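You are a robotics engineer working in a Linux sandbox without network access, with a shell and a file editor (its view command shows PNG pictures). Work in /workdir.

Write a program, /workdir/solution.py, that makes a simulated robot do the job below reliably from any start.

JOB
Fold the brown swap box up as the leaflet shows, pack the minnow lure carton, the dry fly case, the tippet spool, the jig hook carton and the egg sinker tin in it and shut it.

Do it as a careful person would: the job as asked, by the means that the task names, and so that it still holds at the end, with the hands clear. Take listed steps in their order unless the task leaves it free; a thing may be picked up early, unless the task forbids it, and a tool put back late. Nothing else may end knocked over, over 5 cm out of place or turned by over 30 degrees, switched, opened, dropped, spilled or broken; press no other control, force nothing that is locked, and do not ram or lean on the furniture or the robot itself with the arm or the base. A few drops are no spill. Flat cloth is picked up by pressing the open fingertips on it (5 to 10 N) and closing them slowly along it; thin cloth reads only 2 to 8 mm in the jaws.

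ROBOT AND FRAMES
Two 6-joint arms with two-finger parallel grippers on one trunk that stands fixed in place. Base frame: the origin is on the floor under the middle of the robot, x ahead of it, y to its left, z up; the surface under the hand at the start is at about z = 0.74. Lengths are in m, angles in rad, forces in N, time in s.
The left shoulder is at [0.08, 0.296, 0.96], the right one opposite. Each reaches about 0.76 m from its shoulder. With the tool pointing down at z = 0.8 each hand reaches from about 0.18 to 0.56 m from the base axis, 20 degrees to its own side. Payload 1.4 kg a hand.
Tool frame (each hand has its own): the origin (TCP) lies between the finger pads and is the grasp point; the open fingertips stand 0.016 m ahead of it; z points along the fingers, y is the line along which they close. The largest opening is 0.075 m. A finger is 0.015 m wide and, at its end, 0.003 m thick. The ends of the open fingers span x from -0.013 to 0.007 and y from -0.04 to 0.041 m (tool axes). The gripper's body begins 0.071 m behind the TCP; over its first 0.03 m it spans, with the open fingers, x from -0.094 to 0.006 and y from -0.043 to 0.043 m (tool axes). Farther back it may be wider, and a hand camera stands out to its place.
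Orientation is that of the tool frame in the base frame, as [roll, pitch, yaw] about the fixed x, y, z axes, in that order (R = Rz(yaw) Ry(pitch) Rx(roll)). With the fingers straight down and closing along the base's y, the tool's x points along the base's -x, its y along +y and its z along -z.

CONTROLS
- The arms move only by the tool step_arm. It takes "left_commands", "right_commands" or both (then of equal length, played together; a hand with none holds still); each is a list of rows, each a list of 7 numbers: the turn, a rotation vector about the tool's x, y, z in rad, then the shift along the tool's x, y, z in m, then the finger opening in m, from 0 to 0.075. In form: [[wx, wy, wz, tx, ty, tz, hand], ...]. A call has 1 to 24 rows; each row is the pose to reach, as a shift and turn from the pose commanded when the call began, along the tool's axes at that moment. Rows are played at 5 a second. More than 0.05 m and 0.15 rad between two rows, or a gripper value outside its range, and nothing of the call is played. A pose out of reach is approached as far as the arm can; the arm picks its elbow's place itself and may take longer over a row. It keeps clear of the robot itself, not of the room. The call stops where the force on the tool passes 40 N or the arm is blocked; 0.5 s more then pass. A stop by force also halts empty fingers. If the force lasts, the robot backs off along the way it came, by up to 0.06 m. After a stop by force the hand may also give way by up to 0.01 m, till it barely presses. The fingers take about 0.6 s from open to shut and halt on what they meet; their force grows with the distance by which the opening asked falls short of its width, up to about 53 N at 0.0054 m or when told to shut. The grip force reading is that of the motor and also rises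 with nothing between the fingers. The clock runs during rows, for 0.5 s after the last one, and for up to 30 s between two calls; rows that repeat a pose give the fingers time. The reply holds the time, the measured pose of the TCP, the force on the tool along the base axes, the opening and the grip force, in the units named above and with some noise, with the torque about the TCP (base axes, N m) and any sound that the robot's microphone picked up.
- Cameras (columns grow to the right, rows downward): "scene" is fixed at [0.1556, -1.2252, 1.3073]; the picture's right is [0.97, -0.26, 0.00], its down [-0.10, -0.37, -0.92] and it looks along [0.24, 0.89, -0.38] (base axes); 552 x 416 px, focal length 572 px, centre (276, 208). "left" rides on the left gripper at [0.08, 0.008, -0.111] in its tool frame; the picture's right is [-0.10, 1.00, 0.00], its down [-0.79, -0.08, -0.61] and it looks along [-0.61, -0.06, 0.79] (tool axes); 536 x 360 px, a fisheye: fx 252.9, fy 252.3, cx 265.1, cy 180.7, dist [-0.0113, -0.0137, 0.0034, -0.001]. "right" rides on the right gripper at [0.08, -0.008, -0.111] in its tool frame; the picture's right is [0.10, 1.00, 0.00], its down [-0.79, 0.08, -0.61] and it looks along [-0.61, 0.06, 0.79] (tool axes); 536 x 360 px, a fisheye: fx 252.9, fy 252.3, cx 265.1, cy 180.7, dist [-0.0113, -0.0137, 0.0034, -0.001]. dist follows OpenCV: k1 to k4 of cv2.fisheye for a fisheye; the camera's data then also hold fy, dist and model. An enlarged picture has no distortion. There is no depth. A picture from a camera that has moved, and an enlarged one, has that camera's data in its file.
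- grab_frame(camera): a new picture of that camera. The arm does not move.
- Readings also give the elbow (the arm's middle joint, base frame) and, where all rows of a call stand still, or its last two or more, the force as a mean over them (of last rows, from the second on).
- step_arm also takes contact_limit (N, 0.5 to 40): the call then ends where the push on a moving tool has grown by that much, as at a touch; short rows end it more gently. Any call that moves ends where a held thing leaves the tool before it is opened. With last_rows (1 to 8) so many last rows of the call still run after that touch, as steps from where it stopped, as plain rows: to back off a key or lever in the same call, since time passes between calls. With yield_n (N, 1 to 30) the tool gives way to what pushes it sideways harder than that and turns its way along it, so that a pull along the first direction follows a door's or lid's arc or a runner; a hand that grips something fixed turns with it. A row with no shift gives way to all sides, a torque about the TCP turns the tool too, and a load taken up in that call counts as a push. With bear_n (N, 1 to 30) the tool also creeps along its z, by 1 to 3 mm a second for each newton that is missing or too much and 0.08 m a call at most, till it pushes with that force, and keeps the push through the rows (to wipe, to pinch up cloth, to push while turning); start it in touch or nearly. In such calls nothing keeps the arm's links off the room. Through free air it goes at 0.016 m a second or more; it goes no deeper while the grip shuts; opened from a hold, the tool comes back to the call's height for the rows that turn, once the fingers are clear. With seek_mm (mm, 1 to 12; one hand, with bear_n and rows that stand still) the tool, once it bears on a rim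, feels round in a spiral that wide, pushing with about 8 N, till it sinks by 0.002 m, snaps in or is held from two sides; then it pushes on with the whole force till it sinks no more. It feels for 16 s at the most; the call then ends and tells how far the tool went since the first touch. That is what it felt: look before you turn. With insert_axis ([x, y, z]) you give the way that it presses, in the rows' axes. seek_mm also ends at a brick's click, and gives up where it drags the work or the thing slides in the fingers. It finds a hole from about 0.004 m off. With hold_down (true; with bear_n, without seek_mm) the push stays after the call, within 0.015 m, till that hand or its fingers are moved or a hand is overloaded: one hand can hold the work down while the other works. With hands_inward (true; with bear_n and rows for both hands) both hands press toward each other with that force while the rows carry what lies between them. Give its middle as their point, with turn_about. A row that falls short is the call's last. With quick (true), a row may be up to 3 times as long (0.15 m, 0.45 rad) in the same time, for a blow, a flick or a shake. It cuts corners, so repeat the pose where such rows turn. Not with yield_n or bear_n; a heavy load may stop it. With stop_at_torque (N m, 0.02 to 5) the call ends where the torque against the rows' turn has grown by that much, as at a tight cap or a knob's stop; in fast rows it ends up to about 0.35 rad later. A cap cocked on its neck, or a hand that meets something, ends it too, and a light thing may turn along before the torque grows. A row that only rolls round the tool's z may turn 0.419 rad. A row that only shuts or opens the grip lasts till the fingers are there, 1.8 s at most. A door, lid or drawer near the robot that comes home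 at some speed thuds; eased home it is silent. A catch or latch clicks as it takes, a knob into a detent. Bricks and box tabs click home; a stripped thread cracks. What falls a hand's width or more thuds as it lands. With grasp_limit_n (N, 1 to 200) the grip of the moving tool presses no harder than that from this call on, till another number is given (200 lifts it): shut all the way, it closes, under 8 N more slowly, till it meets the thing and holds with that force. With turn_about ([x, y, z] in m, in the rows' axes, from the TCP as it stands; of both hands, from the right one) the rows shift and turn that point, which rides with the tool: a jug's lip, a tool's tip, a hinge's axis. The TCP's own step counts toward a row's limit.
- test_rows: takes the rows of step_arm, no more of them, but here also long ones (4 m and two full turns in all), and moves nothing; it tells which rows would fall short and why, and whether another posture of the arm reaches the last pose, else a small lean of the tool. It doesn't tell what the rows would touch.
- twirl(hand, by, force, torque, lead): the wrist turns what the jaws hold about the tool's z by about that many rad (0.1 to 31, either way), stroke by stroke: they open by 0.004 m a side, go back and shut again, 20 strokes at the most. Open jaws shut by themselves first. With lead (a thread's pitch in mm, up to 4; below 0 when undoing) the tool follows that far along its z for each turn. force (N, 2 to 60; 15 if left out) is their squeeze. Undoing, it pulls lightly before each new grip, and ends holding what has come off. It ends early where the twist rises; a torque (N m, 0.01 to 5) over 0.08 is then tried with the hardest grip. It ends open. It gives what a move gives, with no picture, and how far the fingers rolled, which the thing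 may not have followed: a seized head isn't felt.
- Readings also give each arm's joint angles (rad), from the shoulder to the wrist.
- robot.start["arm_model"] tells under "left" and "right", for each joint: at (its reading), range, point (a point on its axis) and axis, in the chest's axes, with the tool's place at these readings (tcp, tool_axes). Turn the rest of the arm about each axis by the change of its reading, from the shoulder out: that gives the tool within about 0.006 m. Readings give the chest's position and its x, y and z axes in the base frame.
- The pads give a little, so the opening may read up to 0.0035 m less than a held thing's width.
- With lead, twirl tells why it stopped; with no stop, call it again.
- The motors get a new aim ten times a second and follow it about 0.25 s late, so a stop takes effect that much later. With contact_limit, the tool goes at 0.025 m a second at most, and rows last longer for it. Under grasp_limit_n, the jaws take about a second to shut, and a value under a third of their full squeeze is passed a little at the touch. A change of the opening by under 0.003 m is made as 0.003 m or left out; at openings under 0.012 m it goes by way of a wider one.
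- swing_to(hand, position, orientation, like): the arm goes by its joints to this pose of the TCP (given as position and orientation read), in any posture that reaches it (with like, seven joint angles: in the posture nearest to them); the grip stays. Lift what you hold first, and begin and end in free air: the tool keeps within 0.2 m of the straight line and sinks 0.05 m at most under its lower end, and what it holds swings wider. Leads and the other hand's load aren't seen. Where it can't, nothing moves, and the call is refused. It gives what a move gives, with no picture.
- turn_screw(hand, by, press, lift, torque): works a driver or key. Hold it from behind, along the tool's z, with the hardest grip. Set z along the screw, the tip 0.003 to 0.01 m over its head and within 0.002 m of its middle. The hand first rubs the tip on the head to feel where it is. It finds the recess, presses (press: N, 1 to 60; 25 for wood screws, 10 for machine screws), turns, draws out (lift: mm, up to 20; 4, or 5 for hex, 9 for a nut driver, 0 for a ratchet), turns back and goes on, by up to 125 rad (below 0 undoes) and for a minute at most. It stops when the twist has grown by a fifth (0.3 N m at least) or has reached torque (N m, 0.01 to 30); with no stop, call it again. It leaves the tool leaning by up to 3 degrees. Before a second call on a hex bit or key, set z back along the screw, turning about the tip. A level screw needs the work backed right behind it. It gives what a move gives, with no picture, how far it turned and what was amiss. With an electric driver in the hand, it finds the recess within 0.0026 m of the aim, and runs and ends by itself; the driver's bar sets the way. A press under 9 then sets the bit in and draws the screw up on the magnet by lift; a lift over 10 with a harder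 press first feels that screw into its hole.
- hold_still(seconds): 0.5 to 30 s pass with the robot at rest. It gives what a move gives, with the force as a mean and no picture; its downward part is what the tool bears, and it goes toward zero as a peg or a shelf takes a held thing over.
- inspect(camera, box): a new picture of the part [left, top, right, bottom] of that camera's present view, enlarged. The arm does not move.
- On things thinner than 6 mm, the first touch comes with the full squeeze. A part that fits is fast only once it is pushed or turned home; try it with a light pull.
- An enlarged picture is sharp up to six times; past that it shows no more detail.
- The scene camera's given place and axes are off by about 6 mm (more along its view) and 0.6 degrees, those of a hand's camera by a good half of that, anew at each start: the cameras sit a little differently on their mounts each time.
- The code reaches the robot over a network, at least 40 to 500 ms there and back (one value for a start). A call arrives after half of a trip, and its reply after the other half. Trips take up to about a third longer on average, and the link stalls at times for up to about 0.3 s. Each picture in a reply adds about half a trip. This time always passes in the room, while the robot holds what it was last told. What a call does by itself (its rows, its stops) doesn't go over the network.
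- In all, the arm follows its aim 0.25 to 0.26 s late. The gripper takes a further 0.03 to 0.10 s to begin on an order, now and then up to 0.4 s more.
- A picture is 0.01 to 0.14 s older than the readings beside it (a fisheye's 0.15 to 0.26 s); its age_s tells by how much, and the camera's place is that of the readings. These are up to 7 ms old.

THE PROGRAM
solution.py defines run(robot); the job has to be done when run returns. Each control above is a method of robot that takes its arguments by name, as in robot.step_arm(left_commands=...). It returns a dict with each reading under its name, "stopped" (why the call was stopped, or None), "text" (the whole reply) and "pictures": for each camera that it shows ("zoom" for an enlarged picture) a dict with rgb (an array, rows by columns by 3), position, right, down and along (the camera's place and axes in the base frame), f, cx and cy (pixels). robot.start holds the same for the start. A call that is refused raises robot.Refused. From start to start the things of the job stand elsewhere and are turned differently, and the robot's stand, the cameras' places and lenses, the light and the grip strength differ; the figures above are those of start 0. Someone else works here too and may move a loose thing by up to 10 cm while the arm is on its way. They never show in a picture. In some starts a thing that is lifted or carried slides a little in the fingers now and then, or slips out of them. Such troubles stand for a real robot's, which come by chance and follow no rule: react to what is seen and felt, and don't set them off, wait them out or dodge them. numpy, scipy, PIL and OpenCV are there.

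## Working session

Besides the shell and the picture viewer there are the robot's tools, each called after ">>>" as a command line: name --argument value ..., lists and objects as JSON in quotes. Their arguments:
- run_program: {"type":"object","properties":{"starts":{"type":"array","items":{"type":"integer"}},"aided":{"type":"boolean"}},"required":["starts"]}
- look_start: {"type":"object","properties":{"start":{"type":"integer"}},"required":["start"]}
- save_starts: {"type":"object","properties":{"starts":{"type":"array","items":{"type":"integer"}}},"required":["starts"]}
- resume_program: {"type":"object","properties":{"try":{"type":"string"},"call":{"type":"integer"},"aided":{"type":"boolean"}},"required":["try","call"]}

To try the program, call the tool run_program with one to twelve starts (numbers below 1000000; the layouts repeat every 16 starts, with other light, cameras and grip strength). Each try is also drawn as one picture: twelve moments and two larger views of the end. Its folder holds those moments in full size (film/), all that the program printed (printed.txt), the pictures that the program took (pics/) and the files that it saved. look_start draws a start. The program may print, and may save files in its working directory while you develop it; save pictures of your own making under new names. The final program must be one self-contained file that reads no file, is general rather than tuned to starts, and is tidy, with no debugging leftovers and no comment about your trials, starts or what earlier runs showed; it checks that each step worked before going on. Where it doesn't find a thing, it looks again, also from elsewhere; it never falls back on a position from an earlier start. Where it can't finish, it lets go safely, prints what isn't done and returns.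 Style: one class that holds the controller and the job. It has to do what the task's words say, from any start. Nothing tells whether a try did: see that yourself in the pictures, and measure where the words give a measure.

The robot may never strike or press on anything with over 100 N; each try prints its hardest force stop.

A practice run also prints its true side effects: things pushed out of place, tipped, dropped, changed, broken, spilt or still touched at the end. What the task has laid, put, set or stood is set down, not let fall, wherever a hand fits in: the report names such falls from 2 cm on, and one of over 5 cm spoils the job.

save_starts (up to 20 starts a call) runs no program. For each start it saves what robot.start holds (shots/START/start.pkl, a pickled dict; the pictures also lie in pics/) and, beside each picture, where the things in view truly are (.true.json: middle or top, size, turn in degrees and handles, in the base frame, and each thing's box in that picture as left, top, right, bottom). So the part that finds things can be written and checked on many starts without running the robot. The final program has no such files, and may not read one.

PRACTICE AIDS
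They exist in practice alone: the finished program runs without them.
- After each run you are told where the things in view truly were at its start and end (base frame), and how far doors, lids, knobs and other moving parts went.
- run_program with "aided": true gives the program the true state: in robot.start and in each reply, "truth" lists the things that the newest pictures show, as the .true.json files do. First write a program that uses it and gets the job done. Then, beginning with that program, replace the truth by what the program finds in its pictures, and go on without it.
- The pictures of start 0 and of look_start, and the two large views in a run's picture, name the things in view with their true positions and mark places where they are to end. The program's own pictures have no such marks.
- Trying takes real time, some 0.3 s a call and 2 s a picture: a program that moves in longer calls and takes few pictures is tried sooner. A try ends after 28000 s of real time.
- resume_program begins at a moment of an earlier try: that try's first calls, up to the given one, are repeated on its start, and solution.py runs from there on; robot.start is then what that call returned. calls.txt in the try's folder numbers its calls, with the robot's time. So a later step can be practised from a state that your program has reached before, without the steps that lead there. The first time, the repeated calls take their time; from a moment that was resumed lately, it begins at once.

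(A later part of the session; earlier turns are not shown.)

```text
truly, at the start (base frame, m): brown swap box middle [0.35, -0.24, 0.741], turned -180.0 degrees; minnow lure carton middle [0.454, 0.071, 0.76], turned -95.0 degrees; brown swap box inside top [0.35, -0.242, 0.743], turned -180.0 degrees; dry fly case middle [0.372, 0.118, 0.757], turned -95.0 degrees; tippet spool middle [0.208, 0.151, 0.756], turned -29.0 degrees; jig hook carton middle [0.365, 0.027, 0.757], turned -95.0 degrees; egg sinker tin middle [0.294, -0.01, 0.758], turned 167.0 degrees; brown swap box front wall middle [0.35, -0.137, 0.741], turned to -0.0 degrees (shut 90.0, open 0.0); brown swap box right front ear middle [0.227, -0.135, 0.741], turned to -0.0 degrees (shut 90.0, open 0.0); brown swap box wall top middle [0.35, -0.112, 0.741], turned to -0.0 degrees (shut 90.0, open 0.0); brown swap box inner wall middle [0.35, -0.088, 0.741], turned to 0.0 degrees (shut 90.0, open 0.0); brown swap box right side middle [0.227, -0.24, 0.741], turned to 0.0 degrees (shut 90.0, open 0.0); brown swap box left front ear middle [0.473, -0.135, 0.741], turned to -0.0 degrees (shut 90.0, open 0.0); brown swap box back wall middle [0.35, -0.344, 0.741], turned to -0.0 degrees (shut 90.0, open 0.0); brown swap box right back ear middle [0.227, -0.343, 0.741], turned to 0.0 degrees (shut 90.0, open 0.0); brown swap box left side middle [0.473, -0.24, 0.741], turned to 0.0 degrees (shut 90.0, open 0.0)
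truly, at the end (base frame, m): brown swap box middle [0.384, -0.164, 0.741], turned 171.0 degrees; brown swap box inside top [0.384, -0.166, 0.743], turned 171.0 degrees; brown swap box back wall middle [0.371, -0.246, 0.763], turned to 87.0 degrees (shut 90.0, open 0.0); brown swap box right back ear middle [0.295, -0.23, 0.763], turned to 89.3 degrees (shut 90.0, open 0.0); brown swap box lid middle [0.383, -0.172, 0.784], turned to 93.0 degrees (shut 90.0, open 0.0); brown swap box right lid wing middle [0.287, -0.153, 0.768], turned to 87.6 degrees (shut 90.0, open 0.0); brown swap box right side middle [0.284, -0.148, 0.763], turned to 89.2 degrees (shut 90.0, open 0.0); brown swap box left side middle [0.485, -0.181, 0.763], turned to 89.1 degrees (shut 90.0, open 0.0); swap goods board middle [0.349, 0.08, 0.744], turned -95.0 degrees; box leaflet middle [0.652, -0.26, 0.873], turned -97.0 degrees; brown swap box wall top middle [0.397, -0.087, 0.785], turned to 81.8 degrees (shut 90.0, open 0.0); brown swap box lid flap middle [0.395, -0.095, 0.767], turned to 86.4 degrees (shut 90.0, open 0.0); brown swap box inner wall middle [0.396, -0.091, 0.764], turned to 97.1 degrees (shut 90.0, open 0.0); brown swap box right front ear middle [0.323, -0.075, 0.763], turned to 89.5 degrees (shut 90.0, open 0.0); brown swap box front wall middle [0.397, -0.084, 0.763], turned to 89.4 degrees (shut 90.0, open 0.0)
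truly, parts that move: brown swap box front wall turns from 90 (shut) to 0 (open) degrees: -0 at the start, -2.1 to 91.3 on the way, 89.4 at the end; brown swap box right front ear turns from 90 (shut) to 0 (open) degrees: -0 at the start, -11.4 to 155.3 on the way, 89.5 at the end; brown swap box wall top turns from 90 (shut) to 0 (open) degrees: -0 at the start, -0.6 to 96.5 on the way, 81.8 at the end; brown swap box inner wall turns from 90 (shut) to 0 (open) degrees: 0 at the start, -0.3 to 106.9 on the way, 97.1 at the end; brown swap box right side turns from 90 (shut) to 0 (open) degrees: 0 at the start, 0 to 139.8 on the way, 89.2 at the end; brown swap box left front ear turns from 90 (shut) to 0 (open) degrees: -0 at the start, -16.1 to 152 on the way, 89.5 at the end; brown swap box back wall turns from 90 (shut) to 0 (open) degrees: -0 at the start, -0.4 to 90.6 on the way, 87 at the end; brown swap box right back ear turns from 90 (shut) to 0 (open) degrees: 0 at the start, -11.4 to 151.1 on the way, 89.3 at the end
The box is folded, packed and shut.

start 640009: the program ran to its end; ended at 1622 s after 864 calls; force stops 0; side effects: none; picture: runs/085_start640009/film.png
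truly, at the start (base frame, m): brown swap box middle [0.35, -0.24, 0.741], turned -180.0 degrees; minnow lure carton middle [0.462, 0.062, 0.76], turned -98.0 degrees; brown swap box inside top [0.35, -0.242, 0.743], turned -180.0 degrees; dry fly case middle [0.383, 0.114, 0.757], turned -98.0 degrees; tippet spool middle [0.227, 0.169, 0.756], turned 90.0 degrees; jig hook carton middle [0.371, 0.023, 0.757], turned -98.0 degrees; egg sinker tin middle [0.216, 0.003, 0.758], turned 136.0 degrees; brown swap box front wall middle [0.35, -0.137, 0.741], turned to -0.0 degrees (shut 90.0, open 0.0); brown swap box right front ear middle [0.227, -0.135, 0.741], turned to -0.0 degrees (shut 90.0, open 0.0); brown swap box wall top middle [0.35, -0.112, 0.741], turned to -0.0 degrees (shut 90.0, open 0.0); brown swap box inner wall middle [0.35, -0.088, 0.741], turned to 0.0 degrees (shut 90.0, open 0.0); brown swap box right side middle [0.227, -0.24, 0.741], turned to 0.0 degrees (shut 90.0, open 0.0); brown swap box left front ear middle [0.473, -0.135, 0.741], turned to -0.0 degrees (shut 90.0, open 0.0); brown swap box back wall middle [0.35, -0.344, 0.741], turned to -0.0 degrees (shut 90.0, open 0.0); brown swap box right back ear middle [0.227, -0.343, 0.741], turned to 0.0 degrees (shut 90.0, open 0.0); brown swap box left side middle [0.473, -0.24, 0.741], turned to 0.0 degrees (shut 90.0, open 0.0)
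truly, at the end (base frame, m): brown swap box middle [0.399, -0.2, 0.741], turned 164.0 degrees; brown swap box inside top [0.399, -0.202, 0.743], turned 164.0 degrees; brown swap box back wall middle [0.376, -0.28, 0.763], turned to 87.0 degrees (shut 90.0, open 0.0); brown swap box right back ear middle [0.303, -0.254, 0.763], turned to 89.4 degrees (shut 90.0, open 0.0); brown swap box lid middle [0.397, -0.207, 0.785], turned to 92.8 degrees (shut 90.0, open 0.0); brown swap box right lid wing middle [0.304, -0.177, 0.768], turned to 87.5 degrees (shut 90.0, open 0.0); brown swap box right side middle [0.301, -0.172, 0.763], turned to 89.1 degrees (shut 90.0, open 0.0); brown swap box left side middle [0.497, -0.229, 0.763], turned to 89.1 degrees (shut 90.0, open 0.0); brown swap box wall top middle [0.421, -0.125, 0.785], turned to 80.2 degrees (shut 90.0, open 0.0); brown swap box lid flap middle [0.419, -0.133, 0.768], turned to 86.7 degrees (shut 90.0, open 0.0); brown swap box inner wall middle [0.42, -0.129, 0.765], turned to 98.7 degrees (shut 90.0, open 0.0); brown swap box right front ear middle [0.35, -0.104, 0.763], turned to 89.5 degrees (shut 90.0, open 0.0); brown swap box front wall middle [0.422, -0.122, 0.763], turned to 89.4 degrees (shut 90.0, open 0.0); swap goods board middle [0.358, 0.077, 0.744], turned -98.0 degrees; box leaflet middle [0.666, -0.287, 0.873], turned -85.0 degrees
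truly, parts that move: brown swap box front wall turns from 90 (shut) to 0 (open) degrees: -0 at the start, -0.9 to 91.2 on the way, 89.4 at the end; brown swap box right front ear turns from 90 (shut) to 0 (open) degrees: -0 at the start, -11.1 to 167.8 on the way, 89.5 at the end; brown swap box wall top turns from 90 (shut) to 0 (open) degrees: -0 at the start, -0 to 97.6 on the way, 80.2 at the end; brown swap box inner wall turns from 90 (shut) to 0 (open) degrees: 0 at the start, 0 to 107.9 on the way, 98.7 at the end; brown swap box right side turns from 90 (shut) to 0 (open) degrees: 0 at the start, 0 to 139.7 on the way, 89.1 at the end; brown swap box left front ear turns from 90 (shut) to 0 (open) degrees: -0 at the start, -20.7 to 147.7 on the way, 89.5 at the end; brown swap box back wall turns from 90 (shut) to 0 (open) degrees: -0 at the start, -0 to 90.7 on the way, 87 at the end; brown swap box right back ear turns from 90 (shut) to 0 (open) degrees: 0 at the start, -11.1 to 155.5 on the way, 89.4 at the end
The box is folded, packed and shut.

start 640010: the program ran to its end; ended at 1748 s after 890 calls; force stops 0; side effects: none; picture: runs/085_start640010/film.png
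truly, at the start (base frame, m): brown swap box middle [0.35, -0.19, 0.741], turned -180.0 degrees; minnow lure carton middle [0.455, 0.13, 0.76], turned -90.0 degrees; brown swap box inside top [0.35, -0.192, 0.743], turned -180.0 degrees; dry fly case middle [0.37, 0.17, 0.757], turned -90.0 degrees; tippet spool middle [0.452, 0.041, 0.757], turned 84.0 degrees; jig hook carton middle [0.37, 0.078, 0.757], turned -90.0 degrees; egg sinker tin middle [0.266, 0.142, 0.758], turned 81.0 degrees; swap goods board middle [0.35, 0.13, 0.744], turned -90.0 degrees; brown swap box inner wall middle [0.35, -0.038, 0.741], turned to 0.0 degrees (shut 90.0, open 0.0); brown swap box right side middle [0.227, -0.19, 0.741], turned to 0.0 degrees (shut 90.0, open 0.0); brown swap box front wall middle [0.35, -0.087, 0.741], turned to -0.0 degrees (shut 90.0, open 0.0); brown swap box right front ear middle [0.227, -0.085, 0.741], turned to -0.0 degrees (shut 90.0, open 0.0); brown swap box wall top middle [0.35, -0.062, 0.741], turned to -0.0 degrees (shut 90.0, open 0.0); brown swap box back wall middle [0.35, -0.294, 0.741], turned to -0.0 degrees (shut 90.0, open 0.0); brown swap box right back ear middle [0.227, -0.293, 0.741], turned to 0.0 degrees (shut 90.0, open 0.0); brown swap box left side middle [0.473, -0.19, 0.741], turned to 0.0 degrees (shut 90.0, open 0.0)
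truly, at the end (base frame, m): brown swap box middle [0.401, -0.159, 0.741], turned 174.0 degrees; brown swap box inside top [0.401, -0.161, 0.743], turned 174.0 degrees; brown swap box right back ear middle [0.316, -0.229, 0.763], turned to 89.3 degrees (shut 90.0, open 0.0); brown swap box back wall middle [0.392, -0.241, 0.763], turned to 87.0 degrees (shut 90.0, open 0.0); brown swap box lid middle [0.4, -0.166, 0.785], turned to 92.8 degrees (shut 90.0, open 0.0); brown swap box right lid wing middle [0.303, -0.153, 0.768], turned to 87.5 degrees (shut 90.0, open 0.0); brown swap box right side middle [0.3, -0.148, 0.763], turned to 89.9 degrees (shut 90.0, open 0.0); swap goods board middle [0.35, 0.13, 0.744], turned -90.0 degrees; brown swap box left side middle [0.502, -0.17, 0.763], turned to 89.1 degrees (shut 90.0, open 0.0); box leaflet middle [0.643, -0.231, 0.873], turned -89.0 degrees; brown swap box wall top middle [0.409, -0.081, 0.785], turned to 80.5 degrees (shut 90.0, open 0.0); brown swap box lid flap middle [0.409, -0.089, 0.768], turned to 86.6 degrees (shut 90.0, open 0.0); brown swap box right front ear middle [0.335, -0.073, 0.763], turned to 89.6 degrees (shut 90.0, open 0.0); brown swap box inner wall middle [0.409, -0.085, 0.765], turned to 98.4 degrees (shut 90.0, open 0.0); brown swap box front wall middle [0.41, -0.078, 0.763], turned to 89.4 degrees (shut 90.0, open 0.0)
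truly, parts that move: brown swap box inner wall turns from 90 (shut) to 0 (open) degrees: 0 at the start, 0 to 108.5 on the way, 98.4 at the end; brown swap box right side turns from 90 (shut) to 0 (open) degrees: 0 at the start, 0 to 137.9 on the way, 89.9 at the end; brown swap box front wall turns from 90 (shut) to 0 (open) degrees: -0 at the start, -0.7 to 91.3 on the way, 89.4 at the end; brown swap box right front ear turns from 90 (shut) to 0 (open) degrees: -0 at the start, -7.4 to 160.6 on the way, 89.6 at the end; brown swap box wall top turns from 90 (shut) to 0 (open) degrees: -0 at the start, -0 to 97.2 on the way, 80.5 at the end; brown swap box back wall turns from 90 (shut) to 0 (open) degrees: -0 at the start, -0.1 to 90.6 on the way, 87 at the end; brown swap box right back ear turns from 90 (shut) to 0 (open) degrees: 0 at the start, -7.4 to 153.5 on the way, 89.3 at the end; brown swap box left side turns from 90 (shut) to 0 (open) degrees: 0 at the start, 0 to 142.3 on the way, 89.1 at the end
The box is folded, packed and shut.

start 640013: the program ran to its end; ended at 1371 s after 766 calls; force stops 0; side effects: none; picture: runs/085_start640013/film.png
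truly, at the start (base frame, m): brown swap box middle [0.45, -0.14, 0.741], turned -180.0 degrees; minnow lure carton middle [0.564, 0.178, 0.76], turned -90.0 degrees; brown swap box inside top [0.45, -0.142, 0.743], turned -180.0 degrees; dry fly case middle [0.479, 0.217, 0.757], turned -90.0 degrees; tippet spool middle [0.342, 0.274, 0.756], turned -146.0 degrees; jig hook carton middle [0.48, 0.125, 0.757], turned -90.0 degrees; egg sinker tin middle [0.314, 0.184, 0.757], turned -112.0 degrees; brown swap box right front ear middle [0.327, -0.035, 0.741], turned to -0.0 degrees (shut 90.0, open 0.0); brown swap box right side middle [0.327, -0.14, 0.741], turned to 0.0 degrees (shut 90.0, open 0.0); brown swap box front wall middle [0.45, -0.037, 0.741], turned to -0.0 degrees (shut 90.0, open 0.0); brown swap box wall top middle [0.45, -0.012, 0.741], turned to -0.0 degrees (shut 90.0, open 0.0); brown swap box inner wall middle [0.45, 0.012, 0.741], turned to 0.0 degrees (shut 90.0, open 0.0); swap goods board middle [0.459, 0.177, 0.744], turned -90.0 degrees; brown swap box right back ear middle [0.327, -0.243, 0.741], turned to 0.0 degrees (shut 90.0, open 0.0); brown swap box back wall middle [0.45, -0.244, 0.741], turned to -0.0 degrees (shut 90.0, open 0.0); brown swap box left front ear middle [0.573, -0.035, 0.741], turned to -0.0 degrees (shut 90.0, open 0.0)
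truly, at the end (base frame, m): brown swap box middle [0.405, -0.102, 0.741], turned -179.0 degrees; brown swap box inside top [0.405, -0.103, 0.743], turned -179.0 degrees; brown swap box right back ear middle [0.329, -0.182, 0.763], turned to 89.3 degrees (shut 90.0, open 0.0); brown swap box back wall middle [0.406, -0.184, 0.763], turned to 87.0 degrees (shut 90.0, open 0.0); swap goods board middle [0.46, 0.177, 0.744], turned -90.0 degrees; brown swap box right lid wing middle [0.307, -0.108, 0.768], turned to 87.5 degrees (shut 90.0, open 0.0); brown swap box lid middle [0.405, -0.109, 0.785], turned to 92.8 degrees (shut 90.0, open 0.0); brown swap box right side middle [0.303, -0.104, 0.763], turned to 89.9 degrees (shut 90.0, open 0.0)
truly, parts that move: brown swap box right front ear turns from 90 (shut) to 0 (open) degrees: -0 at the start, -11.7 to 159.7 on the way, 89.5 at the end; brown swap box right side turns from 90 (shut) to 0 (open) degrees: 0 at the start, 0 to 139.9 on the way, 89.9 at the end; brown swap box front wall turns from 90 (shut) to 0 (open) degrees: -0 at the start, -1 to 91.1 on the way, 89.4 at the end; brown swap box wall top turns from 90 (shut) to 0 (open) degrees: -0 at the start, -0 to 97.4 on the way, 82.3 at the end; brown swap box inner wall turns from 90 (shut) to 0 (open) degrees: 0 at the start, 0 to 106.3 on the way, 96.7 at the end; brown swap box right back ear turns from 90 (shut) to 0 (open) degrees: 0 at the start, -11.6 to 152 on the way, 89.3 at the end; brown swap box back wall turns from 90 (shut) to 0 (open) degrees: -0 at the start, -0.7 to 90.6 on the way, 87 at the end; brown swap box left front ear turns from 90 (shut) to 0 (open) degrees: -0 at the start, -30.6 to 153.3 on the way, 89.5 at the end
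The box is folded, packed and shut.

start 640014: the program ran to its end; ended at 1596 s after 909 calls; force stops 0; side effects: none; picture: runs/085_start640014/film.png
truly, at the start (base frame, m): brown swap box middle [0.45, -0.29, 0.741], turned -180.0 degrees; minnow lure carton middle [0.566, 0.007, 0.76], turned -100.0 degrees; brown swap box inside top [0.45, -0.292, 0.743], turned -180.0 degrees; dry fly case middle [0.488, 0.06, 0.757], turned -100.0 degrees; tippet spool middle [0.401, -0.023, 0.757], turned 109.0 degrees; jig hook carton middle [0.473, -0.031, 0.757], turned -100.0 degrees; egg sinker tin middle [0.313, 0.052, 0.755], turned 3.0 degrees; brown swap box right front ear middle [0.327, -0.185, 0.741], turned to -0.0 degrees (shut 90.0, open 0.0); brown swap box right side middle [0.327, -0.29, 0.741], turned to 0.0 degrees (shut 90.0, open 0.0); brown swap box front wall middle [0.45, -0.187, 0.741], turned to -0.0 degrees (shut 90.0, open 0.0); brown swap box wall top middle [0.45, -0.162, 0.741], turned to -0.0 degrees (shut 90.0, open 0.0); brown swap box inner wall middle [0.45, -0.138, 0.741], turned to 0.0 degrees (shut 90.0, open 0.0); brown swap box right back ear middle [0.327, -0.393, 0.741], turned to 0.0 degrees (shut 90.0, open 0.0); brown swap box back wall middle [0.45, -0.394, 0.741], turned to -0.0 degrees (shut 90.0, open 0.0); brown swap box left front ear middle [0.573, -0.185, 0.741], turned to -0.0 degrees (shut 90.0, open 0.0); brown swap box left side middle [0.573, -0.29, 0.741], turned to 0.0 degrees (shut 90.0, open 0.0)
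truly, at the end (base frame, m): brown swap box middle [0.353, -0.217, 0.741], turned 162.0 degrees; brown swap box inside top [0.352, -0.219, 0.743], turned 162.0 degrees; brown swap box back wall middle [0.327, -0.296, 0.763], turned to 87.0 degrees (shut 90.0, open 0.0); brown swap box left back ear middle [0.402, -0.315, 0.763], turned to 89.4 degrees (shut 90.0, open 0.0); brown swap box right back ear middle [0.255, -0.268, 0.763], turned to 89.4 degrees (shut 90.0, open 0.0); brown swap box lid middle [0.35, -0.224, 0.785], turned to 92.7 degrees (shut 90.0, open 0.0); brown swap box left lid wing middle [0.444, -0.251, 0.768], turned to 87.8 degrees (shut 90.0, open 0.0); brown swap box right lid wing middle [0.258, -0.191, 0.768], turned to 87.9 degrees (shut 90.0, open 0.0); brown swap box left side middle [0.45, -0.248, 0.763], turned to 89.0 degrees (shut 90.0, open 0.0); brown swap box right side middle [0.256, -0.186, 0.763], turned to 89.0 degrees (shut 90.0, open 0.0); brown swap box wall top middle [0.377, -0.142, 0.785], turned to 80.2 degrees (shut 90.0, open 0.0); brown swap box lid flap middle [0.374, -0.15, 0.768], turned to 86.7 degrees (shut 90.0, open 0.0); brown swap box inner wall middle [0.375, -0.146, 0.765], turned to 98.7 degrees (shut 90.0, open 0.0); brown swap box front wall middle [0.378, -0.139, 0.763], turned to 89.4 degrees (shut 90.0, open 0.0); brown swap box right front ear middle [0.305, -0.12, 0.763], turned to 89.5 degrees (shut 90.0, open 0.0)
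truly, parts that move: brown swap box right front ear turns from 90 (shut) to 0 (open) degrees: -0 at the start, -12.9 to 156.3 on the way, 89.5 at the end; brown swap box right side turns from 90 (shut) to 0 (open) degrees: 0 at the start, 0 to 140.5 on the way, 89 at the end; brown swap box front wall turns from 90 (shut) to 0 (open) degrees: -0 at the start, -1.5 to 91 on the way, 89.4 at the end; brown swap box wall top turns from 90 (shut) to 0 (open) degrees: -0 at the start, -0.2 to 94.6 on the way, 80.2 at the end; brown swap box inner wall turns from 90 (shut) to 0 (open) degrees: 0 at the start, 0 to 107.3 on the way, 98.7 at the end; brown swap box right back ear turns from 90 (shut) to 0 (open) degrees: 0 at the start, -12.8 to 146.3 on the way, 89.4 at the end; brown swap box back wall turns from 90 (shut) to 0 (open) degrees: -0 at the start, -0.2 to 90.6 on the way, 87 at the end; brown swap box left front ear turns from 90 (shut) to 0 (open) degrees: -0 at the start, -27.9 to 154.5 on the way, 89.5 at the end
The box is folded, packed and shut.

start 640015: the program ran to its end; ended at 1596 s after 845 calls; force stops 0; side effects: none; picture: runs/085_start640015/film.png
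truly, at the start (base frame, m): brown swap box middle [0.4, -0.09, 0.741], turned -180.0 degrees; minnow lure carton middle [0.505, 0.23, 0.76], turned -90.0 degrees; brown swap box inside top [0.4, -0.092, 0.743], turned -180.0 degrees; dry fly case middle [0.42, 0.27, 0.757], turned -90.0 degrees; tippet spool middle [0.49, 0.136, 0.757], turned 102.0 degrees; jig hook carton middle [0.42, 0.178, 0.757], turned -90.0 degrees; egg sinker tin middle [0.339, 0.27, 0.758], turned 23.0 degrees; brown swap box right side middle [0.277, -0.09, 0.741], turned to 0.0 degrees (shut 90.0, open 0.0); brown swap box right front ear middle [0.277, 0.015, 0.741], turned to -0.0 degrees (shut 90.0, open 0.0); swap goods board middle [0.4, 0.23, 0.744], turned -90.0 degrees; brown swap box front wall middle [0.4, 0.013, 0.741], turned to -0.0 degrees (shut 90.0, open 0.0); brown swap box wall top middle [0.4, 0.038, 0.741], turned to -0.0 degrees (shut 90.0, open 0.0); brown swap box right back ear middle [0.277, -0.193, 0.741], turned to 0.0 degrees (shut 90.0, open 0.0); brown swap box inner wall middle [0.4, 0.062, 0.741], turned to 0.0 degrees (shut 90.0, open 0.0); brown swap box back wall middle [0.4, -0.194, 0.741], turned to -0.0 degrees (shut 90.0, open 0.0); brown swap box right lid wing middle [0.287, -0.294, 0.741], turned to 0.0 degrees (shut 90.0, open 0.0)
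truly, at the end (base frame, m): brown swap box middle [0.413, -0.091, 0.741], turned 180.0 degrees; brown swap box inside top [0.413, -0.093, 0.743], turned 180.0 degrees; swap goods board middle [0.4, 0.23, 0.744], turned -90.0 degrees; brown swap box right back ear middle [0.336, -0.17, 0.763], turned to 89.3 degrees (shut 90.0, open 0.0); brown swap box back wall middle [0.413, -0.174, 0.763], turned to 87.0 degrees (shut 90.0, open 0.0); brown swap box right lid wing middle [0.315, -0.095, 0.768], turned to 87.6 degrees (shut 90.0, open 0.0); brown swap box lid middle [0.413, -0.098, 0.785], turned to 92.9 degrees (shut 90.0, open 0.0); brown swap box right side middle [0.311, -0.091, 0.763], turned to 90.1 degrees (shut 90.0, open 0.0)
truly, parts that move: brown swap box right side turns from 90 (shut) to 0 (open) degrees: 0 at the start, 0 to 137.9 on the way, 90.1 at the end; brown swap box right front ear turns from 90 (shut) to 0 (open) degrees: -0 at the start, -7.4 to 157.8 on the way, 89.6 at the end; brown swap box front wall turns from 90 (shut) to 0 (open) degrees: -0 at the start, -0.4 to 91.6 on the way, 89.4 at the end; brown swap box wall top turns from 90 (shut) to 0 (open) degrees: -0 at the start, -0 to 97.7 on the way, 82.8 at the end; brown swap box right back ear turns from 90 (shut) to 0 (open) degrees: 0 at the start, -7.4 to 149.6 on the way, 89.3 at the end; brown swap box inner wall turns from 90 (shut) to 0 (open) degrees: 0 at the start, 0 to 108.7 on the way, 96.2 at the end; brown swap box back wall turns from 90 (shut) to 0 (open) degrees: -0 at the start, -0 to 91.3 on the way, 87 at the end; brown swap box right lid wing turns from 90 (shut) to 0 (open) degrees: 0 at the start, -0.3 to 147 on the way, 87.6 at the end
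The box is folded, packed and shut.
```

```bash
cd /workdir && cmp solution.py bak/solution_085.py && echo same && cat chk.py && python3 chk.py 085
```

```text
same
import glob,sys,cv2,numpy as np,re
run=sys.argv[1]; A=[];B=[]
for d in sorted(glob.glob('runs/%s_start*'%run)):
    P=sorted(glob.glob(d+'/pics/*.png'),key=lambda p:int(re.search(r'/(\d+)_\w+\.png',p).group(1)))
    c=[p for q,p in zip(P,P[1:]) if 'left' in p and 'left' in q]
    im=cv2.resize(cv2.imread(c[-1])[:300,68:468],(400,300)); cv2.putText(im,d[-3:]+' '+c[-1].split('/')[-1][:4],(3,16),0,.55,(0,255,255),2); A.append(im)
    F=sorted(glob.glob(d+'/film/*.png'))
    odd=[l.strip()[:110] for l in open(d+'/calls.txt') if len(l.split())>4 or 'swing' in l]
    print(d,len(P),P[-1].split('/')[-1],odd)
print([f.split('/')[-1] for f in F])
while len(A)%4: A.append(A[0]*0)
cv2.imwrite('v/packed_%s.jpg'%run,np.vstack([np.hstack(A[i:i+4]) for i in range(0,len(A),4)]))
runs/085_start640000 167 812_left.png ['361 699.2 s swing_to', '362 700.1 s swing_to']
runs/085_start640001 210 1034_left.png ['456 925.5 s swing_to', '457 926.5 s swing_to', '839 1708.7 s swing_to', '840 1709.7 s swing_to']
runs/085_start640002 169 815_left.png ['400 779.2 s swing_to', '401 780.1 s swing_to']
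runs/085_start640003 163 787_left.png ['332 662.8 s swing_to', '333 663.6 s swing_to']
runs/085_start640004 157 771_left.png ['322 608.9 s swing_to', '323 609.6 s swing_to', '326 613.6 s swing_to', '327 614.4 s swing_to']
runs/085_start640005 181 840_left.png ['385 697.0 s swing_to', '386 697.9 s swing_to']
runs/085_start640007 201 956_left.png ['437 810.5 s swing_to', '438 811.3 s swing_to', '441 816.3 s swing_to', '442 817.1 s swing_to']
runs/085_start640009 197 925_left.png ['95 174.1 s swing_to', '438 836.0 s swing_to', '439 836.9 s swing_to', '443 843.2 s swing_to', '444 844.1 s swing_to', '720 1392.1 s swing_to']
runs/085_start640010 201 951_left.png ['486 923.9 s swing_to', '487 925.0 s swing_to']
runs/085_start640013 178 821_left.png ['385 680.7 s swing_to', '386 681.4 s swing_to']
runs/085_start640014 201 970_left.png ['480 833.9 s swing_to', '481 834.7 s swing_to', '484 838.7 s swing_to', '485 839.5 s swing_to']
runs/085_start640015 206 903_left.png ['762 1440.1 s swing_to', '763 1440.9 s swing_to']
['00_0s.png', '01_45s.png', '02_95s.png', '03_143s.png', '04_201s.png', '05_306s.png', '06_544s.png', '07_755s.png', '08_939s.png', '09_1102s.png', '10_1365s.png', '11_1596s.png']
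```

View /workdir/v/packed_085.jpg

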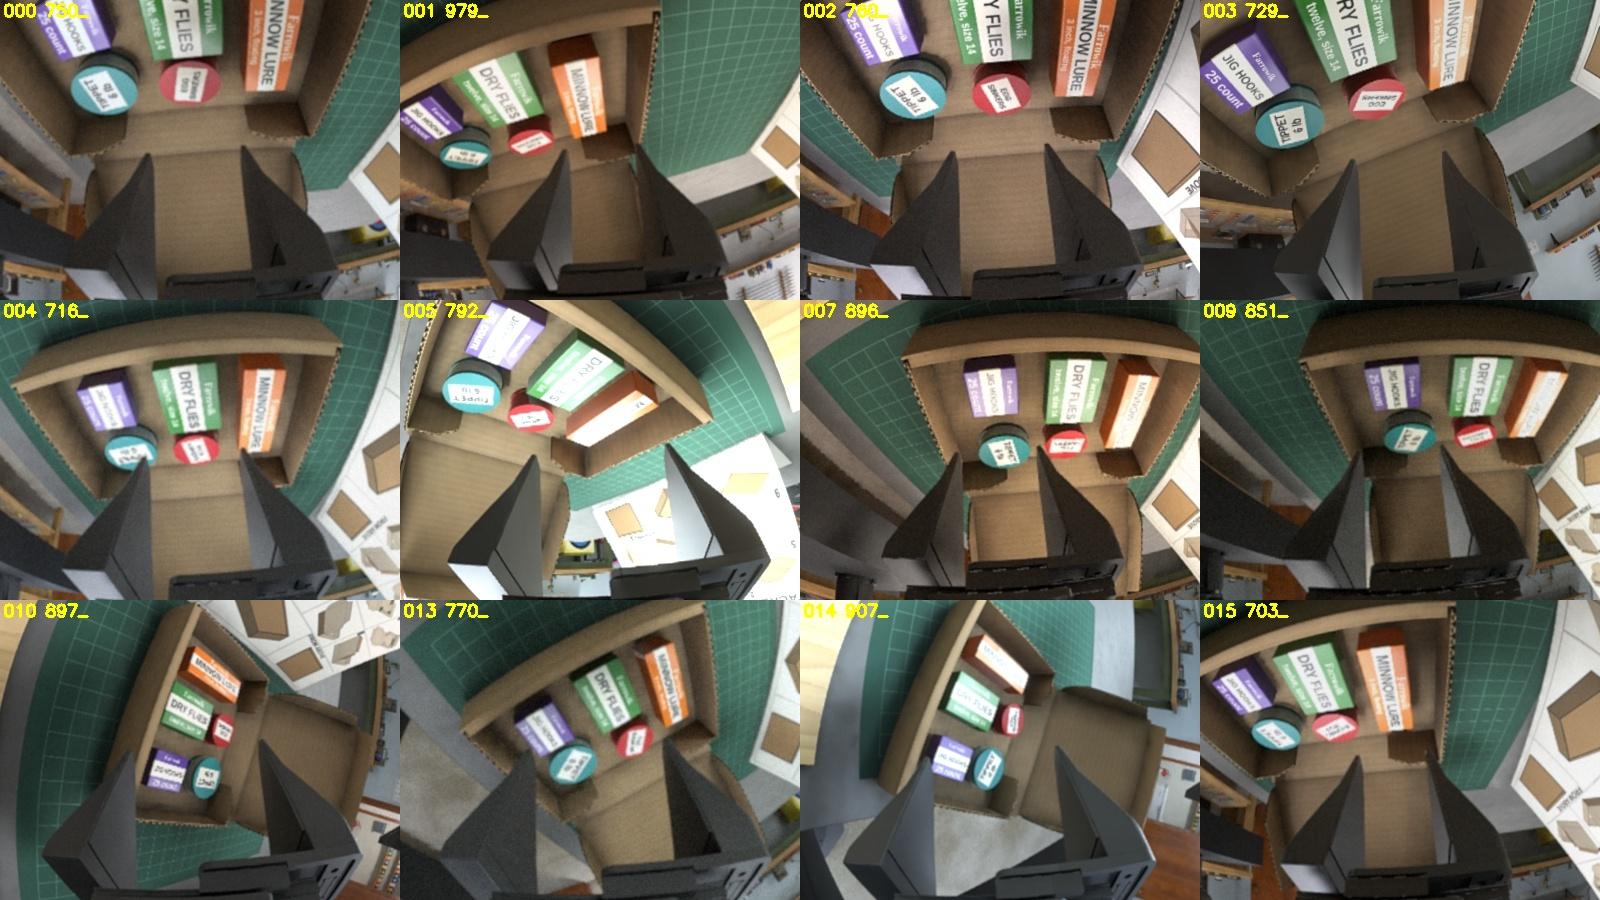

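```bash
cd /workdir && ls runs/085_start640001 && for d in runs/085_start*; do echo $d; cat $d/printed.txt; done; grep -n "swing_to" solution.py
```

```text
calls.txt
film
film.png
pics
printed.txt
solution.py
runs/085_start640000
The box is folded, packed and shut.
runs/085_start640001
The box is folded, packed and shut.
runs/085_start640002
The box is folded, packed and shut.
runs/085_start640003
The box is folded, packed and shut.
runs/085_start640004
The box is folded, packed and shut.
runs/085_start640005
The box is folded, packed and shut.
runs/085_start640007
The box is folded, packed and shut.
runs/085_start640009
The box is folded, packed and shut.
runs/085_start640010
The box is folded, packed and shut.
runs/085_start640013
The box is folded, packed and shut.
runs/085_start640014
The box is folded, packed and shut.
runs/085_start640015
The box is folded, packed and shut.
642:            arm.in_step = self.heed(self.robot.swing_to(
```

```bash
cd /workdir && python3 - <<'E'
import glob,cv2,numpy as np
A=[]
for d in sorted(glob.glob('runs/085_start*')):
    im=cv2.imread(d+'/film.png'); 
    F=sorted(glob.glob(d+'/film/*.png'))
    e=cv2.imread(F[-1]); print(im.shape,e.shape)
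    e=cv2.resize(e,(480,360)); cv2.putText(e,d[-3:],(3,16),0,.55,(0,255,255),2); A.append(e)
cv2.imwrite('v/end_085.jpg',np.vstack([np.hstack(A[i:i+4]) for i in range(0,12,4)]))
E
sed -n 625,660p solution.py; grep -n "def " solution.py | sed -n 1,400p | awk '{printf "%s ", $0} END {print ""}' | sed 's/    def //g' | cut -c1-9000
```

```text
(1000, 1280, 3) (400, 640, 3)
(1000, 1280, 3) (400, 640, 3)
(1000, 1280, 3) (400, 640, 3)
(1000, 1280, 3) (400, 640, 3)
(1000, 1280, 3) (400, 640, 3)
(1000, 1280, 3) (400, 640, 3)
(1000, 1280, 3) (400, 640, 3)
(1000, 1280, 3) (400, 640, 3)
(1000, 1280, 3) (400, 640, 3)
(1000, 1280, 3) (400, 640, 3)
(1000, 1280, 3) (400, 640, 3)
(1000, 1280, 3) (400, 640, 3)
        if not self.heed(self.robot.hold_still(seconds=seconds)):
            self.recover((), HANDS)

    def recover(self, moving, halted):
        """Go on from where halted arms stand; one that was only holding takes up its load again."""
        holding = [hand for hand in halted if hand not in moving and self.arms[hand].wrench.any()]
        loads = {hand: self.arms[hand].wrench[:3] for hand in holding}
        for hand in halted:
            self.synchronise(hand)
        for hand, force in loads.items():
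            self.move(hand, pose(force=0.93 * force))

    def synchronise(self, hand):
        """Make the robot's command known again by sending a hand to where it is, if the robot allows it there."""
        arm = self.arms[hand]
        p, R = arm.read
        try:
            arm.in_step = self.heed(self.robot.swing_to(
                hand=hand, position=p.tolist(), orientation=Rotation.from_matrix(R).as_euler("xyz").tolist(),
                like=np.insert(arm.q, 2, 0).tolist()))
        except self.robot.Refused:
            arm.in_step = False
        arm.sent, arm.q_sent, arm.q_aim, arm.wrench = arm.read, arm.q.copy(), arm.q.copy(), np.zeros(6)

    def move(self, hand, *poses, step=0.025, **options):
        return self.play({hand: self.line(hand, poses, step)}, **options)

    def together(self, paths, **options):
        """Take both hands through poses in step, a row for each."""
        return self.play({hand: self.line(hand, poses) for hand, poses in paths.items()}, **options)

    def miss(self, hand):
        """How far the fingertips are from where they were sent."""
        return self.tool(hand)[0] - self.aimed(hand)[0]

    def settle(self, hand, within=0.001):
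36:def vec(*v): 48:def unit(v): 52:def rot(v): 56:def unrot(R): 60:def rx(deg): 64:def ry(deg): 68:def rz(deg): 72:def sin(deg): 76:def cos(deg): 80:def pose(p=None, R=None, gap=None, force=(0, 0, 0), finger=0, at=(0, 0, 0)): 85:def axes(z, y): 92:def lean(heading, tilt, roll=0): 97:def squared(M): 103:def project(pic, Q): 116:def sample(image, uv): 122:def blank_panels(): 126:add(name, parent, pivot, axis, outline): 130:both(*half): 143:    own(*points): 163:def panel_frames(angles): 174:def rim_samples(): 189:def panel_map(): 197:def ancestry(): 206:def face_samples(): 218:def cast(turns, shifts, eye, targets): 232:def good(width, length, height, hue, hue_spread, saturation, slot, pale_side=False, labelled=True, squeeze=GENTLE): 248:def upset(thing): 262:def outside(thing, place, points): 270:def mat_hue(cells): 277:def likeness(rgb, thing, mat): 290:def finger_parts(gap): 299:def fingertip(depth): 306:def jaws(gap): 313:def finger_outline(gap): 327:def forearm(points, joints): 333:def arm_balls(arm, q, gap): 349:def shoulder_balls(arm): 356:def camera_mount(hand): 362:def forward(arm, q): 372:def rest_pose(arm): 378:def inverse(arm, p, R): 400:def error_terms(arm, q, slack): 422:__init__(self, robot): 466:take_readings(self, reply): 474:true_joints(self, hand, q, slack): 477:slack(self, hand): 481:tool(self, hand, q=None): 487:finger(self, hand, finger): 492:balls(self, hand): 496:box_frame(self): 499:world(self, point, R=None): 505:local(self, point): 509:angle(self, name): 512:expect(self, name, degrees, spread): 519:relax(self, degrees, *names): 524:loosen(self, shift, degrees): 530:solve(self, hand, tip, R): 537:aimed(self, hand): 543:line(self, hand, poses, step=None): 571:play(self, plans, **options): 586:send(self, plans, **options): 618:heed(self, reply): 624:dwell(self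, seconds): 628:recover(self, moving, halted): 637:synchronise(self, hand): 649:move(self, hand, *poses, step=0.025, **options): 652:together(self, paths, **options): 656:miss(self, hand): 660:settle(self, hand, within=0.001): 678:reach(self, hand, *poses, step=0.025, within=0.001): 683:follow(self, hand, poses, limit=18, guided=np.zeros(3), lost=np.inf): 700:surroundings(self, hand, working=False): 708:    room(q, gap, give=0): 726:best_fit(self, hand, paths, enough=0.0): 741:first_fit(self, hand, paths, enough=0.0): 748:route(nodes, room, margin): 750:    leg_rows(i, j): 754:    free(i, j): 776:swing(self, hand, target, margin=0.02): 800:come_back(self, hand, target): 807:approach(self, hand, paths, look=None, enough=0.0): 810:    begins_here(path): 829:shoot(self, hand): 834:zoom(self, point, half): 842:view(self, camera, pic): 863:mount(self, hand): 868:camera(self, view): 887:unhidden(view, uv): 893:normals(pic, Q, tangent, outward): 904:steepest(image, uv, n, reach, blur): 914:fit(self, view, measure, schedule, place=None): 934:finger_edges(self, view, reach): 946:placed_panels(self): 952:card_points(self): 957:in_sight(view, eye, points): 968:edge_profiles(self, view, reach, panels=None): 1015:box_edges(self, view, reach, panels): 1024:top_view(self, view, xs, ys, z): 1031:find_blank(self, views): 1058:likely_places(self, views, span, panels=None): 1081:likely_angles(self, views, ranges): 1099:fit_box(self, view, least=0.5, place=None, panels=None, coarse=True): 1118:match(self, views, span, ranges): 1121:    attempt(place, angles, panels=None, play=0.002): 1156:doubts(self): 1163:look(self, *hands, **ranges): 1184:oversee(self, hand, point, least, turn=0, tilt=0, sway=0): 1200:survey(self, hand): 1206:calibrate(self, hand): 1208:    agrees(place=None): 1234:find(self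): 1254:crease(self, name, along=0.0, **angles): 1266:facing(self, R): 1270:press(self, hand, spot, turns, force, gap=0.0): 1272:    paths(): 1283:hold(self, hand): 1291:lift_off(self, hand, gap=None): 1298:withdraw(self, *hands): 1309:carried(self, hand, origin, turn, force=(0, 0, 0)): 1314:placed(self, x, y, yaw): 1318:drag(self, low, high): 1339:grip_paths(self, spots, turns): 1344:grip(self, hand, paths, least): 1357:limits(self, yaw): 1366:arrange(self, hand, yaws, **work): 1399:pinch(self, name, harder): 1405:    path(outer, along, weight, slant): 1406:        straddle(span, roll, force, gap=None, rise=0.0): 1440:lift_side(self, name): 1452:touch(self, crease, R, angle, force=0.0, bite=0.011): 1467:side_turns(self, hand, crease): 1475:overfold(self, name): 1477:    paths(): 1504:squaring_paths(self): 1513:square_side(self): 1520:stand_blank(self, side): 1526:fold_sides(self): 1548:fold_ear(self, hand, name): 1550:    path(heading, tilt, roll, sway): 1554:        against(angle, force=0.0, off=0.0, rise=0.0): 1588:fold_ears(self): 1599:on_panel(self, name, point, **angles): 1605:side_grips(self, tilts=(36, 30, 20, 10)): 1609:grip_side(self): 1615:make_room(self, paths): 1627:under_front(self, R, angle, radius, force=0.0, ahead=0.0): 1633:lifting_paths(self): 1643:raise_front(self): 1656:roll_paths(self): 1658:    over(bend): 1670:    sprung(angle, back=0.0, force=0.0): 1691:roll_front(self): 1708:review_front(self, doubled): 1718:lock_front(self, R): 1736:fold_front(self): 1761:grip_front(self): 1763:    paths(along=(-0.05,)): 1782:back_paths(self): 1784:    under(angle, force=1.5, radius=0.19): 1796:raise_back(self): 1811:fold_back(self, least=62): 1824:crease_lid(self, lid): 1831:let_lid_back(self, lid): 1841:look_at_lid(self, *hands): 1845:wing_path(self, name, slant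, lead): 1850:    at(angle, gap, back=0.0): 1859:flap_path(self, slant, along): 1864:    at(angle, gap, back=0.0, strain=0.0): 1874:twist(self, name, rest): 1876:    paths(): 1899:fold_wings(self, slack=12): 1910:astride(self, lid, press, heel, gap=0.07): 1923:on_flap(self, R, lid, flap, push=0.0, drag=0.0, off=0.0): 1929:backing(self, force=0.0, weight=0.0, off=0.0, rise=0.0): 1934:raising(self, t, end=40, force=0.0, off=0.0): 1943:flap_paths(self): 1948:backing_paths(self): 1951:lid_paths(self): 1955:stand_tray(self, *needs): 1969:stand_lid_up(self, lid=40): 1980:bring_lid_over(self): 1983:    lower(steps): 1998:tuck_flap(self): 2025:shut(self): 2049:beside_box(self, view): 2058:over_box(self, points): 2061:foot(self, places): 2068:resemblance(self, view, image, thing, places, band): 2071:    seen(points): 2074:    mean(values, *samples): 2100:spot(self, view, thing, hint): 2103:    best(place, shift, turn, band): 2109:    refined(place, bonus=0.0): 2125:locate(self, *names): 2129:    search(view): 2148:    as_laid(names): 2170:fits(self, thing, place): 2175:packed(self, name): 2178:clearance(self, name, points): 2186:free_slot(self, name): 2196:slot_paths(self, *spots): 2202:pick_paths(self, name): 2222:push_aside(self, name, R): 2224:    room(shift): 2239:hook_paths(self, name): 2249:draw_near(self, name, tries): 2265:take(self, name, above, touch, plumb, tries): 2286:transfer(self, name, tries): 2290:    look_again(hand): 2324:set_down(self): 2332:pack(self): 2334:    slots(): 2337:    slots_and_flap(): 2356:let_go(self): 2366:persist(self, step): 2380:work(self): 2399:def run(robot): 
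```

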